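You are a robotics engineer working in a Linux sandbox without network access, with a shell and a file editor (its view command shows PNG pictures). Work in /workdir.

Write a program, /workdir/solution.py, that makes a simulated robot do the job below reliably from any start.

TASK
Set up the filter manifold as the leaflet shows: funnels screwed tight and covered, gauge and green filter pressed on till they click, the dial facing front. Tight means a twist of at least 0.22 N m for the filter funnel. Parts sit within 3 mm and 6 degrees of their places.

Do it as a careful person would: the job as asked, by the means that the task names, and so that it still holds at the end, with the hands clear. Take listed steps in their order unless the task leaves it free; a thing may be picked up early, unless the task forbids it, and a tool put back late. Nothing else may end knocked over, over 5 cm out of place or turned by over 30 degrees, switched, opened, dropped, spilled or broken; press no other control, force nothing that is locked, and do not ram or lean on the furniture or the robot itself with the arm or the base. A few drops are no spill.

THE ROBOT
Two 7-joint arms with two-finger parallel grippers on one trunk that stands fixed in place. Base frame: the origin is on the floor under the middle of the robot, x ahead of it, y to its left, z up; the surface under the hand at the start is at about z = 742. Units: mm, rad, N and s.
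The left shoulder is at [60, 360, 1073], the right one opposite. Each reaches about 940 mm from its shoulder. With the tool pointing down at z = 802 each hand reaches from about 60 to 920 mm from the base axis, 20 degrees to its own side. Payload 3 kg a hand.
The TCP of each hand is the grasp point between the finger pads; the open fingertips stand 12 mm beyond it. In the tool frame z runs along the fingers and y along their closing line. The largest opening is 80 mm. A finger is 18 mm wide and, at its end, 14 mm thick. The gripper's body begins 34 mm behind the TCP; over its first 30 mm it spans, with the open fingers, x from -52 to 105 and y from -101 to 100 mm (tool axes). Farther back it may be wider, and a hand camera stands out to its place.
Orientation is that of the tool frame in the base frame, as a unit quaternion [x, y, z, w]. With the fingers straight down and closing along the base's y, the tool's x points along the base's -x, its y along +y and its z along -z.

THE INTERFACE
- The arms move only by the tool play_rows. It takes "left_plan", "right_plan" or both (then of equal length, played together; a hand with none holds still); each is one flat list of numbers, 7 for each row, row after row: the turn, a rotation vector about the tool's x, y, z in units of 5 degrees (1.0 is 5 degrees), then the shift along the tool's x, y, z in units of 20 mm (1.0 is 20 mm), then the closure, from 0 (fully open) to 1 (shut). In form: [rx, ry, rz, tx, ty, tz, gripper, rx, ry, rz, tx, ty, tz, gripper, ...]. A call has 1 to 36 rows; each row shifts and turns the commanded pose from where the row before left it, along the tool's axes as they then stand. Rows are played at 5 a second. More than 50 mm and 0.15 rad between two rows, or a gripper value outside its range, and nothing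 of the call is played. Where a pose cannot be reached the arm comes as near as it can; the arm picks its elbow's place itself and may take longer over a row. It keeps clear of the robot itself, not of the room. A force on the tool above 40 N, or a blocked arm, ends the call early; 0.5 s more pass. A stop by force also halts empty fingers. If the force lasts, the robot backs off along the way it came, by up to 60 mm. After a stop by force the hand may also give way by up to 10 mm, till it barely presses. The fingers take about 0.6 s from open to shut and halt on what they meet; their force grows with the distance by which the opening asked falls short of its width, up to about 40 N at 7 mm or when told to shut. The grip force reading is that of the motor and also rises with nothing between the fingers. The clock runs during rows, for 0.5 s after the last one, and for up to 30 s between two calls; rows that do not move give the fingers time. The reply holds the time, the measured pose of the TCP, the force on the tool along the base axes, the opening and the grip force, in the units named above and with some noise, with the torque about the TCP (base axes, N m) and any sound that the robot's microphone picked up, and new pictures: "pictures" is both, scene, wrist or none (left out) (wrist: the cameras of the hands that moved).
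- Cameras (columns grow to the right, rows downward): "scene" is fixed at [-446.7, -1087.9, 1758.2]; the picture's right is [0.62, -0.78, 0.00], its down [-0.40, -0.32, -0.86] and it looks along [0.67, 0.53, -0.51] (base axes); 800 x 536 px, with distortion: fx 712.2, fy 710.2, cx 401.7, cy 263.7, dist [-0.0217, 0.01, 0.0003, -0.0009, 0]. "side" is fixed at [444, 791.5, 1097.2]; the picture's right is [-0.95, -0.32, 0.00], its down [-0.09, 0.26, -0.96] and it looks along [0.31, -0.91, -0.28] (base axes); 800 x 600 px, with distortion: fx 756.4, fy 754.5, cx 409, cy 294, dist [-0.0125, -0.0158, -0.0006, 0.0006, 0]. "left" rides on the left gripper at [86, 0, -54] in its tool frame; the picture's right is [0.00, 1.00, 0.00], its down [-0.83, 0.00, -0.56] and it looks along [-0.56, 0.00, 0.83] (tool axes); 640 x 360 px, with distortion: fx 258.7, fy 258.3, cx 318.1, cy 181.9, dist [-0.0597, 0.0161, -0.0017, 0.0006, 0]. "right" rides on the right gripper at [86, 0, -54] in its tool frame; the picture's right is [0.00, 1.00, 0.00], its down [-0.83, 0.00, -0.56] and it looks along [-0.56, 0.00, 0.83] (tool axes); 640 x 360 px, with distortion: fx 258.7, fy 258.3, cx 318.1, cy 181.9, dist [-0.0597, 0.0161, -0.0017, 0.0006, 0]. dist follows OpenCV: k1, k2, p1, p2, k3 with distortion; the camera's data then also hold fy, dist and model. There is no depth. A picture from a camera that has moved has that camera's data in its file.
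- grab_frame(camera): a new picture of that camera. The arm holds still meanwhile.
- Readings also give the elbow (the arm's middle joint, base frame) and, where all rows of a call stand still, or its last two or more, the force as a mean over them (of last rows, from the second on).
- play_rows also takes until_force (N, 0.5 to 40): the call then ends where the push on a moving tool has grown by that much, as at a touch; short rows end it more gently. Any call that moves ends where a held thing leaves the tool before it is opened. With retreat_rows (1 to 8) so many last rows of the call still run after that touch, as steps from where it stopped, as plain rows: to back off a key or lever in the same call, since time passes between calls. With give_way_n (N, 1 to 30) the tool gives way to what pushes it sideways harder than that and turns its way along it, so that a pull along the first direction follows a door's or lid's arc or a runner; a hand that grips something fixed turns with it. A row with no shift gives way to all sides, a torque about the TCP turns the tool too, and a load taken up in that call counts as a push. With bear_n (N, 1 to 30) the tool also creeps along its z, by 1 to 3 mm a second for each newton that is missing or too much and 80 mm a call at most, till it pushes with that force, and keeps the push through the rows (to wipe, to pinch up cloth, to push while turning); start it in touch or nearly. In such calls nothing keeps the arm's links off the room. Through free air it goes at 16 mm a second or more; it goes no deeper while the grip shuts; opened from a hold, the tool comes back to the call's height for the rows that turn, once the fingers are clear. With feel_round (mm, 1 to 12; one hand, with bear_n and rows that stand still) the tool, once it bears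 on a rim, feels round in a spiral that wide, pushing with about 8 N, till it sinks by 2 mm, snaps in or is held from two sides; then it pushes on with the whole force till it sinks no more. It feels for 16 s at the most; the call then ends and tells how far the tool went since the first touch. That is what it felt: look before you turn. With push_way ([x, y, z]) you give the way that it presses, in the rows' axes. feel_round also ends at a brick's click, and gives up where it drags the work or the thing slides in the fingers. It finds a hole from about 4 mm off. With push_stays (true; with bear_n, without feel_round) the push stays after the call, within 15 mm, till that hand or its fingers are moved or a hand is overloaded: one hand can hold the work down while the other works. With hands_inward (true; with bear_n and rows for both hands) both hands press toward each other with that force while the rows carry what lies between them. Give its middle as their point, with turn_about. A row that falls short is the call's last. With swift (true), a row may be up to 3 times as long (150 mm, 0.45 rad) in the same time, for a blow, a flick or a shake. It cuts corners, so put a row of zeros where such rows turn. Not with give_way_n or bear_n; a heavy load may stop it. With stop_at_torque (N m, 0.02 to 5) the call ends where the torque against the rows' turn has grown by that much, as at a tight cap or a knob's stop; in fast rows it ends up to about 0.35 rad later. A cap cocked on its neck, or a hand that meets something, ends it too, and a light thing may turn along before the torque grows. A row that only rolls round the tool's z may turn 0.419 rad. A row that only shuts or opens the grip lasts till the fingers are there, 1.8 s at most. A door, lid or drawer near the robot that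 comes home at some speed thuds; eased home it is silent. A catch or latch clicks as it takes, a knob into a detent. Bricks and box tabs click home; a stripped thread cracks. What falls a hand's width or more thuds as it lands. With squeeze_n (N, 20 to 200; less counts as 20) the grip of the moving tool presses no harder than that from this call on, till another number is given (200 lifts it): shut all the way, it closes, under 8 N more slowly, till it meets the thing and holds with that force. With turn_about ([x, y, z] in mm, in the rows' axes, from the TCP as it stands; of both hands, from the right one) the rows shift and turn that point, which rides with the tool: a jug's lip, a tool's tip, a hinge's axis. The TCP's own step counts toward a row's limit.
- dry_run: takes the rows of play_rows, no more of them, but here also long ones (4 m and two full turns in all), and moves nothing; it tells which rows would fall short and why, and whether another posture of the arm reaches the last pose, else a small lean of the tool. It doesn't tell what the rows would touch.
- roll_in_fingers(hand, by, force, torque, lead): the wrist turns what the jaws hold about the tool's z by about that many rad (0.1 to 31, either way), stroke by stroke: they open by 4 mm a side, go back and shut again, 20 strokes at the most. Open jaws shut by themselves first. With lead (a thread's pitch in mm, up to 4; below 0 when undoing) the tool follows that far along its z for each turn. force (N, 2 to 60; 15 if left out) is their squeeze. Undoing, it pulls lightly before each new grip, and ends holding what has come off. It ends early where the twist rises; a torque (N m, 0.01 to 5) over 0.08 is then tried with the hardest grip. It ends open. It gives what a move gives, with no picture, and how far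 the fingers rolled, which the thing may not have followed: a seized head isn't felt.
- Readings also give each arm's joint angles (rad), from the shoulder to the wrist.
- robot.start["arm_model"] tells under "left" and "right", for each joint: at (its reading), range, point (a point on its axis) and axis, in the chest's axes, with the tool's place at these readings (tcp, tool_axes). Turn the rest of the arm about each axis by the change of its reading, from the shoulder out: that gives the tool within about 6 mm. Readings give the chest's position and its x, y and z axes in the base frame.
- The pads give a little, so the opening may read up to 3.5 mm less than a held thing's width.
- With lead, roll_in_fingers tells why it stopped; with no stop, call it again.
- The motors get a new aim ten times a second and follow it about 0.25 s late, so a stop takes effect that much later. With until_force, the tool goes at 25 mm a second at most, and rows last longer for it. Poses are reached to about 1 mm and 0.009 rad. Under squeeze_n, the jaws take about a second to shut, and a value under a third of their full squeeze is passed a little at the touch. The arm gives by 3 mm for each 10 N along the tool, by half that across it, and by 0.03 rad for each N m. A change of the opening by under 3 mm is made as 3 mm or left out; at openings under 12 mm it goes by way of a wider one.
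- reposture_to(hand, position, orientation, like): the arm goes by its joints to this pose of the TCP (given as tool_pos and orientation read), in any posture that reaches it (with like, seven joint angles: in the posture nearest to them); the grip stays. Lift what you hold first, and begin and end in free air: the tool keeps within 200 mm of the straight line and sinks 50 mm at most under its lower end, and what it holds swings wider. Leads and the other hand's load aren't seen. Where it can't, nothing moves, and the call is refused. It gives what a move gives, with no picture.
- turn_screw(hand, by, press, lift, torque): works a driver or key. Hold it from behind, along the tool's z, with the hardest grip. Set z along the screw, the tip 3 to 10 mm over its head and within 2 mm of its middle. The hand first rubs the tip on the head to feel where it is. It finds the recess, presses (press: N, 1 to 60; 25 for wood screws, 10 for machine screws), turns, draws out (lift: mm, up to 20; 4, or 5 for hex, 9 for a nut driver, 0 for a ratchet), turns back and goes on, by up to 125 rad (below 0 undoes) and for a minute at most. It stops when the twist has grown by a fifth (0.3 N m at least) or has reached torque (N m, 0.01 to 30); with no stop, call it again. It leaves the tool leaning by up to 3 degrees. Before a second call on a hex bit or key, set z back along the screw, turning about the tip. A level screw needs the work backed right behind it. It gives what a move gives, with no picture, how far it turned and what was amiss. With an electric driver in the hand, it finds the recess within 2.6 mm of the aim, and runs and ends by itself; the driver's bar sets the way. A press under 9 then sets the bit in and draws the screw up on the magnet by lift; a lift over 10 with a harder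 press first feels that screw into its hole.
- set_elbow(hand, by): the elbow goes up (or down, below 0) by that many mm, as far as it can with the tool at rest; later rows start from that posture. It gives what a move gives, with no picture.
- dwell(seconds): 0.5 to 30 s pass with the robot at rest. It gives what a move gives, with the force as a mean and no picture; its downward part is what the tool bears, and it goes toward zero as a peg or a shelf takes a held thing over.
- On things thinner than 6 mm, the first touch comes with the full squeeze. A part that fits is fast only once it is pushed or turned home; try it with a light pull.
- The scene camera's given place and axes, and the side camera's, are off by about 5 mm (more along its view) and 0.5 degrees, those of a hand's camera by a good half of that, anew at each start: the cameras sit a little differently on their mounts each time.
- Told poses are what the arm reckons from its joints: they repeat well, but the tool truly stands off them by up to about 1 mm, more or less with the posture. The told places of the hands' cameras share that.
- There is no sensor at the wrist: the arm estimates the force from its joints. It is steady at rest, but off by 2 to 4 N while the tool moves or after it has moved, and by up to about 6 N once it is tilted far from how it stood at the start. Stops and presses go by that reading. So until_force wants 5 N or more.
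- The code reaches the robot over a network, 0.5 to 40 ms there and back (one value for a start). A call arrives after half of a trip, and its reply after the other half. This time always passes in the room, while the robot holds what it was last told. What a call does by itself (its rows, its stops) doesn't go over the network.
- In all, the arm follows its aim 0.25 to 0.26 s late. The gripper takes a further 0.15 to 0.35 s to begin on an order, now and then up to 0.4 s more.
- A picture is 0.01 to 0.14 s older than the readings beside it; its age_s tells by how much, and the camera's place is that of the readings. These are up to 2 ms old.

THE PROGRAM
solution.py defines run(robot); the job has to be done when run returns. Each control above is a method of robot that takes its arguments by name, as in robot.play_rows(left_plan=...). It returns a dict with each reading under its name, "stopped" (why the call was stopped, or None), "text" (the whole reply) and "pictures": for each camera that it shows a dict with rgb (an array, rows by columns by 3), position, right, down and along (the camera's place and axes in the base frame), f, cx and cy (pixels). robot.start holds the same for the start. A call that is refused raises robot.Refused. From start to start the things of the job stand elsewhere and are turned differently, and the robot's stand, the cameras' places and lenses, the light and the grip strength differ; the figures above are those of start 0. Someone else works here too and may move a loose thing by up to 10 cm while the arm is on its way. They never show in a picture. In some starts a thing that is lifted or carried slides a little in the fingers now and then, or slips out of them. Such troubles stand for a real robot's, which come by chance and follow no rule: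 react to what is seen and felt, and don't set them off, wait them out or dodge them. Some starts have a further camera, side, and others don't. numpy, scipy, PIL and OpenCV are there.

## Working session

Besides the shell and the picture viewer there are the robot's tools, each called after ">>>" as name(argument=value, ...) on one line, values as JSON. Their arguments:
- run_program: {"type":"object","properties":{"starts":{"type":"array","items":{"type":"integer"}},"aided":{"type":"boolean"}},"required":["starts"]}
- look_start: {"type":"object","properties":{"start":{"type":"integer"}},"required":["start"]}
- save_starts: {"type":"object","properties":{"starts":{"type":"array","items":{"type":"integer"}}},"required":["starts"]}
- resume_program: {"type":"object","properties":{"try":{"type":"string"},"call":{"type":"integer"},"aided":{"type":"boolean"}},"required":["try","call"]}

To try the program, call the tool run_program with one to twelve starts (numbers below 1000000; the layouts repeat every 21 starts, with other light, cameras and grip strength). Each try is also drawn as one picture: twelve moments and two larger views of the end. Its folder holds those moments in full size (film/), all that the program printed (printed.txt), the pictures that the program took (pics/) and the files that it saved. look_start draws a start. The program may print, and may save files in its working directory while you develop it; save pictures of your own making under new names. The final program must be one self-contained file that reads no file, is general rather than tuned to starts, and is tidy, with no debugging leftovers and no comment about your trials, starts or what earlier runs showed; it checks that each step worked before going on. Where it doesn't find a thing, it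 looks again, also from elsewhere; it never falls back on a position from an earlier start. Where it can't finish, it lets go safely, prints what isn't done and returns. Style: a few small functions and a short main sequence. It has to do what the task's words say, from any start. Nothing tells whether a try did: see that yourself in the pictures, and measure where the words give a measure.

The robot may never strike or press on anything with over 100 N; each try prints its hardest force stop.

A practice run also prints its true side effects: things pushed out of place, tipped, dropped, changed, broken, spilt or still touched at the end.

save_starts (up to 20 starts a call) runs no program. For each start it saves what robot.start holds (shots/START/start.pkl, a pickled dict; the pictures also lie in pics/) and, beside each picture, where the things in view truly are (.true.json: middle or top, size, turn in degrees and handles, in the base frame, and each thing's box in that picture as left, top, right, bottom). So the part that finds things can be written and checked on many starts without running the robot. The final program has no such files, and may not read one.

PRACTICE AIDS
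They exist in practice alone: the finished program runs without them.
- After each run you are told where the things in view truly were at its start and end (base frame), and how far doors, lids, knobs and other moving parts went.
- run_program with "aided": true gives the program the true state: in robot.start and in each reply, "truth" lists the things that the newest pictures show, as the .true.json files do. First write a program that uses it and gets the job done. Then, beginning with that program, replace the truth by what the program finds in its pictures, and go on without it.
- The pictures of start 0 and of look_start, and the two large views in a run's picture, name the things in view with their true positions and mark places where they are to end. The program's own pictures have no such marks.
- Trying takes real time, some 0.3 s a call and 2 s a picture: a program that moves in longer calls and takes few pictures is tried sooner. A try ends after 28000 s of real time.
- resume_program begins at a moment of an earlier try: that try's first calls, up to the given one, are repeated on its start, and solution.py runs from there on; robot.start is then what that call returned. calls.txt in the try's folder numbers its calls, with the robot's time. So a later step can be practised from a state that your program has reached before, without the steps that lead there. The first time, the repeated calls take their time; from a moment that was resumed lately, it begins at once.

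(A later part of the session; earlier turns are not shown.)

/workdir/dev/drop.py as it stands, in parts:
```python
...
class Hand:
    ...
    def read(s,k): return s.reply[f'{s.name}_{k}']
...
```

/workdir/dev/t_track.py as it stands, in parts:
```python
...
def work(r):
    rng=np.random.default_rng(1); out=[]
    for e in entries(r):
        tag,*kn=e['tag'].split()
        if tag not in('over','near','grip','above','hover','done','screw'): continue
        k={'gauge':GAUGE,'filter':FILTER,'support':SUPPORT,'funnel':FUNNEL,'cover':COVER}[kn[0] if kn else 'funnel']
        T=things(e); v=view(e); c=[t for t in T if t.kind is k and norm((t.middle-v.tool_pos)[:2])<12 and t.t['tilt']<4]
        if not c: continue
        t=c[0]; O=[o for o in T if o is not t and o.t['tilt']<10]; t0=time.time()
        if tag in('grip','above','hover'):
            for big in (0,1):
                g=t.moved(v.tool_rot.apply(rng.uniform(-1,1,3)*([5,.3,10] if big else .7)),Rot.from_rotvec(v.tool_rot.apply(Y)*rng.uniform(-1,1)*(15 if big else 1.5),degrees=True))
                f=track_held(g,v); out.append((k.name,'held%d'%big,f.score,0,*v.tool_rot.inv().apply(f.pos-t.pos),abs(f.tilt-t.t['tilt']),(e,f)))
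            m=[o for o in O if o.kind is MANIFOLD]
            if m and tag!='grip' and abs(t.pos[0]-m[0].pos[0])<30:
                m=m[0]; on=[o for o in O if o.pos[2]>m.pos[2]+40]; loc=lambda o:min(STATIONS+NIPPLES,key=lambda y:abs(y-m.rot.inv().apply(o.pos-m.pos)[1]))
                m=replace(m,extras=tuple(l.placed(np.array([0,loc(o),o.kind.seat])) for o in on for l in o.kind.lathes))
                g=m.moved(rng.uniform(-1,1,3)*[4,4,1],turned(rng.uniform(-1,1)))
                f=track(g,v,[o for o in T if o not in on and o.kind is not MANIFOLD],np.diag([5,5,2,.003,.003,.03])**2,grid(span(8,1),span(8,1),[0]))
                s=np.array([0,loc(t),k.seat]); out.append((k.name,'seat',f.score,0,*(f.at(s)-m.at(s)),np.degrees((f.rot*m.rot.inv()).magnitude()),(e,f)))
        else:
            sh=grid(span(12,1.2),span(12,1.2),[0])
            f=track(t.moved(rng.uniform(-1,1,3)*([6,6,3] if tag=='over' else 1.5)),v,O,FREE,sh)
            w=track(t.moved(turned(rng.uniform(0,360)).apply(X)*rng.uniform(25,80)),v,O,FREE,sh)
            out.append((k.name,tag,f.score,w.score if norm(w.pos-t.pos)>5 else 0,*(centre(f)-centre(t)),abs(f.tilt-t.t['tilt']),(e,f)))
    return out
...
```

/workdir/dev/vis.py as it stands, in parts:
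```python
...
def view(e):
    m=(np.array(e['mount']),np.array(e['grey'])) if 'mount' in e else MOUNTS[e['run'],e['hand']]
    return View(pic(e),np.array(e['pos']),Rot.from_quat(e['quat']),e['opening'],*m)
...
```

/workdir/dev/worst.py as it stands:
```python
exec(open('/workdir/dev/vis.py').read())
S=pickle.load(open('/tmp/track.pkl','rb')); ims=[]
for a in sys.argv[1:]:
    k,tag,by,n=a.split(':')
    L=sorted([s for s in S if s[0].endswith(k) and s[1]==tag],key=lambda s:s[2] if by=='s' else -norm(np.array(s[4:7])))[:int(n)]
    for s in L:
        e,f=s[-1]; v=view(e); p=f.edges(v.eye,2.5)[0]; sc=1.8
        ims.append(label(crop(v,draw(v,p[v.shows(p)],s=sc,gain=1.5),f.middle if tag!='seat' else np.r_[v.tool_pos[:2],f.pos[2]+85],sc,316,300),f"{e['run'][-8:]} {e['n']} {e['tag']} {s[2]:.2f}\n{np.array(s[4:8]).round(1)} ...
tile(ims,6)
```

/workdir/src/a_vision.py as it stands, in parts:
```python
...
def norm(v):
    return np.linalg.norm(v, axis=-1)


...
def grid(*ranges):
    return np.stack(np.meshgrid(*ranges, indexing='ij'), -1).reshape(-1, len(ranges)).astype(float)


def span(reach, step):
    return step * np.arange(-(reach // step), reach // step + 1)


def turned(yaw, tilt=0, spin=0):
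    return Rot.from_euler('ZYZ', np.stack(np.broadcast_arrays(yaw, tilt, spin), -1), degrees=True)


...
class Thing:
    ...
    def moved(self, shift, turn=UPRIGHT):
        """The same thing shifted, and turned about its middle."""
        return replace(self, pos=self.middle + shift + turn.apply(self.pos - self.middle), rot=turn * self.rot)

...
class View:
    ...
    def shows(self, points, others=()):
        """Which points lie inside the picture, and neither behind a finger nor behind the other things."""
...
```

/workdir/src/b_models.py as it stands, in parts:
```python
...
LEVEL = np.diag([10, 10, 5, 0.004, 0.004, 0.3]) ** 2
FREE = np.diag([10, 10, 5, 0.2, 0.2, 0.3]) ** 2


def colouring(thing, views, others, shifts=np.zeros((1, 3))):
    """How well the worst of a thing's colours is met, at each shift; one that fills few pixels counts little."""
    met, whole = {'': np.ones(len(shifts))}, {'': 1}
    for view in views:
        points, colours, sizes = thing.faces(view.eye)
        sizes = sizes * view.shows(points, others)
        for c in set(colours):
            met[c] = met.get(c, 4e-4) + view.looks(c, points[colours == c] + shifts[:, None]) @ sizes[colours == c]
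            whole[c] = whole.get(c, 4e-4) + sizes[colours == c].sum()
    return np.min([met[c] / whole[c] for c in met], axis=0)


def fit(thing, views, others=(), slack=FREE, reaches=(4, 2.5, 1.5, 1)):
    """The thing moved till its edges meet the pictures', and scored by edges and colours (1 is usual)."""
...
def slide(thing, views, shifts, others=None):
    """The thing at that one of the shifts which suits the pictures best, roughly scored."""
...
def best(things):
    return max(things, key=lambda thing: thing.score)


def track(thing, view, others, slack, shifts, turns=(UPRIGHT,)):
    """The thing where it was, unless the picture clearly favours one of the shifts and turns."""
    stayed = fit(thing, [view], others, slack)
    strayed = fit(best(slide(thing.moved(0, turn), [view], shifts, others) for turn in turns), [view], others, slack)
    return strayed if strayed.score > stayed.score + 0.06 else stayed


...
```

View /tmp/m.png

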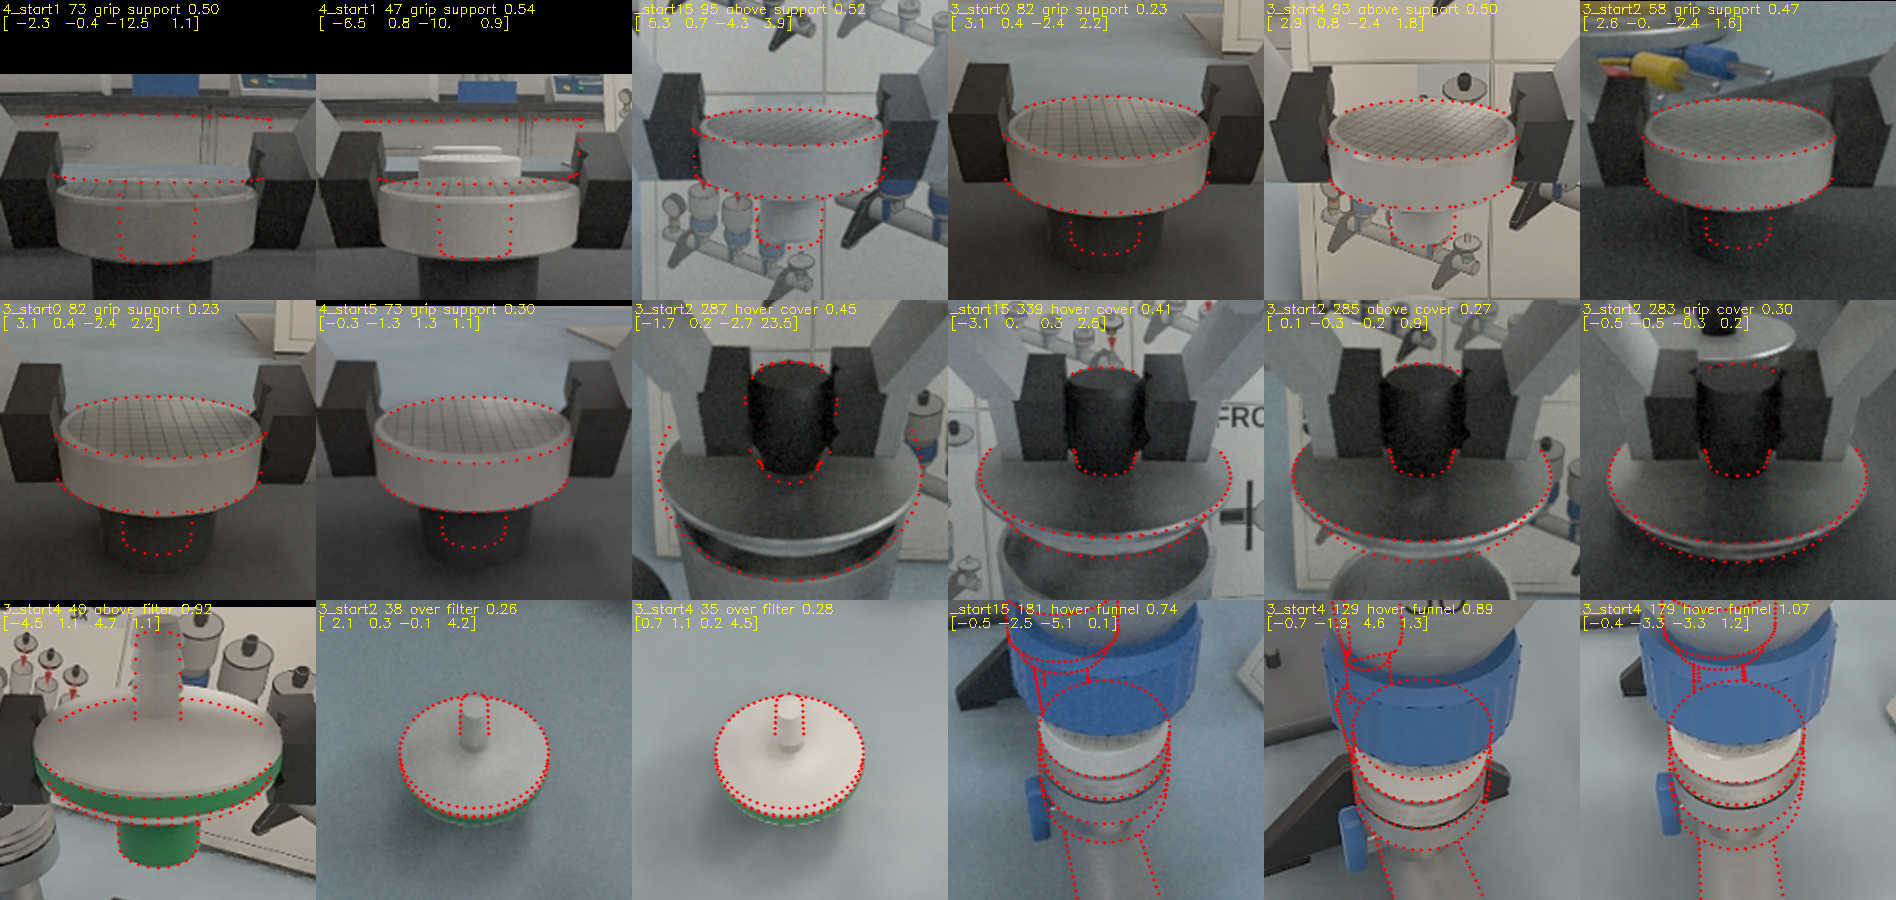

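```bash
cd /workdir && python3 - <<'E'
s=open('/workdir/src/b_models.py').read()
s=s.replace("        sizes = sizes * view.shows(points, others)\n","        sizes = sizes * view.shows(points, others) * (norm(points - view.tool_pos) > HAND_SHADE)\n")
s=s.replace("FREE = np.diag([10, 10, 5, 0.2, 0.2, 0.3]) ** 2\n","FREE = np.diag([10, 10, 5, 0.2, 0.2, 0.3]) ** 2\nNUDGED = np.diag([3, 3, 0.3, 0.001, 0.001, 0.01]) ** 2\nHAND_SHADE = 38\n")
s=s[:s.index("def track(")]+'''def track(thing, view, others, slack, shifts, turns=(UPRIGHT,), margin=1.05):
    """The thing where it was, unless the picture favours one of the shifts and turns by the margin."""
    stray = best(slide(thing.moved(0, turn), [view], shifts, others) for turn in turns)
    stayed, strayed = [fit(guess, [view], others, slack, (2, 1.5, 1, 1)) for guess in (thing, stray)]
    return strayed if strayed.score > stayed.score * margin else stayed


def track_held(thing, view):
    """The same for a thing between the pads, which mostly slides down and turns about their closing line."""
    across = view.tool_rot.apply(Y)
    slack = np.diag([0.2, 0.2, 2, 0.01, 0.01, 0.01]) ** 2 + np.kron(np.diag([1, 0.02]) ** 2, np.outer(across, across))
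    shifts = grid(span(6, 0.75), np.arange(-18, 6, 0.75)) @ [np.cross(across, Z), Z]
    return track(thing, view, (), slack, shifts, Rot.from_rotvec(np.outer(span(20, 4), across), degrees=True), 1.3)
'''
open('/workdir/src/b_models.py','w').write(s)
s=open('dev/t_track.py').read()
s=s.replace("g=t.moved(v.tool_rot.apply(rng.uniform(-1,1,3)*([5,.3,10] if big else .7)),","g=t.moved(rng.uniform(-1,1,3)*([.7,.7,5] if big else .5)+Z*5*big,").replace("(15 if big else 1.5)","(10 if big else .5)")
s=s.replace("if m and tag!='grip' and","if m and (tag=='above' or tag=='hover' and t.pos[2]-m[0].pos[2]-k.seat-k.depth>9 and k is not FUNNEL) and").replace("np.diag([5,5,2,.003,.003,.03])**2","NUDGED").replace("rng.uniform(-1,1,3)*[4,4,1],turned(rng.uniform(-1,1))","rng.uniform(-1,1,3)*[4,4,1],turned(rng.uniform(-.7,.7))")
s=s.replace("for big in (0,1):","for big in (0,1) if tag!='grip' else ():").replace("span(12,1.2),span(12,1.2),[0])","span(12,1.2),span(12,1.2),span(3,3))")
open('dev/t_track.py','w').write(s)
E
python3 dev/t_track.py | grep -v done; python3 dev/worst.py support:held0:e:3 support:held1:e:3 cover:held0:e:2 cover:held1:e:3 filter:held1:e:1 
```

```text
 funnel held0 36 score [0.82 1.05 1.12] false 0.00 mean [-0.4  0.3 -0.5  0.3] sd [0.4 0.5 0.5] max [1.4 1.3 1.6 1.1]
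 funnel held1 36 score [0.7  0.89 0.99] false 0.00 mean [-0.4  0.1  0.3  1.6] sd [1.2 0.4 0.9] max [5.3 1.1 2.4 6.3]
 funnel near 27 score [0.95 1.04 1.1 ] false 0.32 mean [0.4 0.1 0.3 0.2] sd [0.4 0.6 0.5] max [1.1 1.9 1.1 0.4]
 funnel over 28 score [1.09 1.18 1.35] false 0.45 mean [ 0.8 -0.  -0.2  0.2] sd [0.5 0.6 0.6] max [1.7 1.8 1.6 0.5]
 funnel screw 48 score [0.84 0.95 1.15] false 0.63 mean [-0.1  0.4  0.4  0.4] sd [0.5 0.5 0.7] max [1.3 2.  1.8 2.5]
 funnel seat 12 score [1.14 1.15 1.26] false 0.00 mean [-0.3  0.7  0.2  0.4] sd [0.4 0.6 0.6] max [0.7 1.8 1.  0.8]
l cover held0 34 score [0.55 0.68 0.77] false 0.00 mean [-0.3  0.3 -0.4  0.9] sd [0.6 0.6 0.4] max [3.  1.5 1.5 2.7]
l cover held1 34 score [0.57 0.62 0.75] false 0.00 mean [-2.8  0.2  0.7  2.6] sd [1.9 0.3 2. ] max [7.2 1.4 4.7 7.8]
l cover near 27 score [0.72 0.84 0.97] false 0.27 mean [-0.6  0.1  0.6  1. ] sd [0.5 0.5 0.4] max [1.5 1.6 1.7 1.5]
l cover over 27 score [0.94 1.04 1.17] false 0.25 mean [ 0.1 -0.  -0.1  1.5] sd [0.6 0.6 0.4] max [1.2 1.6 0.9 1.9]
l cover seat 22 score [0.96 1.   1.16] false 0.00 mean [0.2 0.  0.5 0.2] sd [0.5 0.4 0.4] max [1.1 0.7 1.2 0.5]
 filter held0 21 score [0.81 0.85 1.09] false 0.00 mean [-0.2  0.3 -0.2  1. ] sd [0.5 0.5 0.3] max [1.1 1.1 0.6 1.7]
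 filter held1 21 score [0.8  0.86 1.01] false 0.00 mean [-2.5  0.3  1.6  1.1] sd [1.5 0.5 1.7] max [5.3 1.2 4.6 3.7]
 filter near 13 score [1.11 1.13 1.23] false 0.02 mean [-0.3  0.4  0.4  0.5] sd [0.5 0.7 0.6] max [1.1 1.3 1.3 0.7]
 filter over 13 score [1.05 1.08 1.14] false 0.10 mean [-0.3  0.2  0.3  0.7] sd [0.7 0.7 0.6] max [1.4 1.1 1.8 0.9]
 filter seat 6 score [0.77 0.84 0.96] false 0.00 mean [ 0.1 -0.1  0.1  0.1] sd [0.5 0.3 0.3] max [0.9 0.5 0.5 0.1]
support held0 66 score [0.51 0.58 0.7 ] false 0.00 mean [-0.2  0.2 -0.3  0.5] sd [0.8 0.6 0.5] max [4.3 1.7 1.5 1.5]
support held1 66 score [0.32 0.51 0.63] false 0.00 mean [-0.5  0.2 -0.3  1.6] sd [2.3 0.5 2.5] max [ 6.   1.3 13.5  6. ]
support near 39 score [0.07 0.54 0.98] false 0.20 mean [ 0.3  0.2 -0.   0.5] sd [0.5 0.5 0.5] max [1.4 1.5 1.1 1.4]
support over 39 score [1.01 1.09 1.14] false 0.95 mean [ 0.1  0.1 -0.1  0.6] sd [0.5 0.5 0.5] max [1.3 1.2 1.5 1.2]
support seat 22 score [1.   1.04 1.16] false 0.00 mean [-0.2  0.3  0.1  0.1] sd [0.3 0.5 0.4] max [0.9 0.9 0.8 0.3]
m gauge held0 12 score [1.24 1.26 1.32] false 0.00 mean [0.2 0.3 0.2 0.3] sd [0.4 0.6 0.4] max [0.7 1.2 0.9 0.5]
m gauge held1 12 score [0.72 0.82 1.22] false 0.00 mean [-0.7  0.2  0.8  1.9] sd [2.6 0.6 1.9] max [9.2 1.2 5.9 8.4]
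m gauge near 10 score [1.25 1.28 1.31] false 0.23 mean [-0.3 -0.   0.   0.3] sd [0.5 0.6 0.4] max [1.1 1.2 0.7 0.5]
m gauge over 10 score [1.27 1.33 1.37] false 0.03 mean [ 0.  -0.2  0.   0.3] sd [0.5 0.7 0.4] max [0.9 1.5 0.8 0.6]
m gauge seat 8 score [1.11 1.12 1.23] false 0.00 mean [ 0.1  0.6 -0.1  0.1] sd [0.5 0.5 0.5] max [0.9 1.  0.7 0.3]
```

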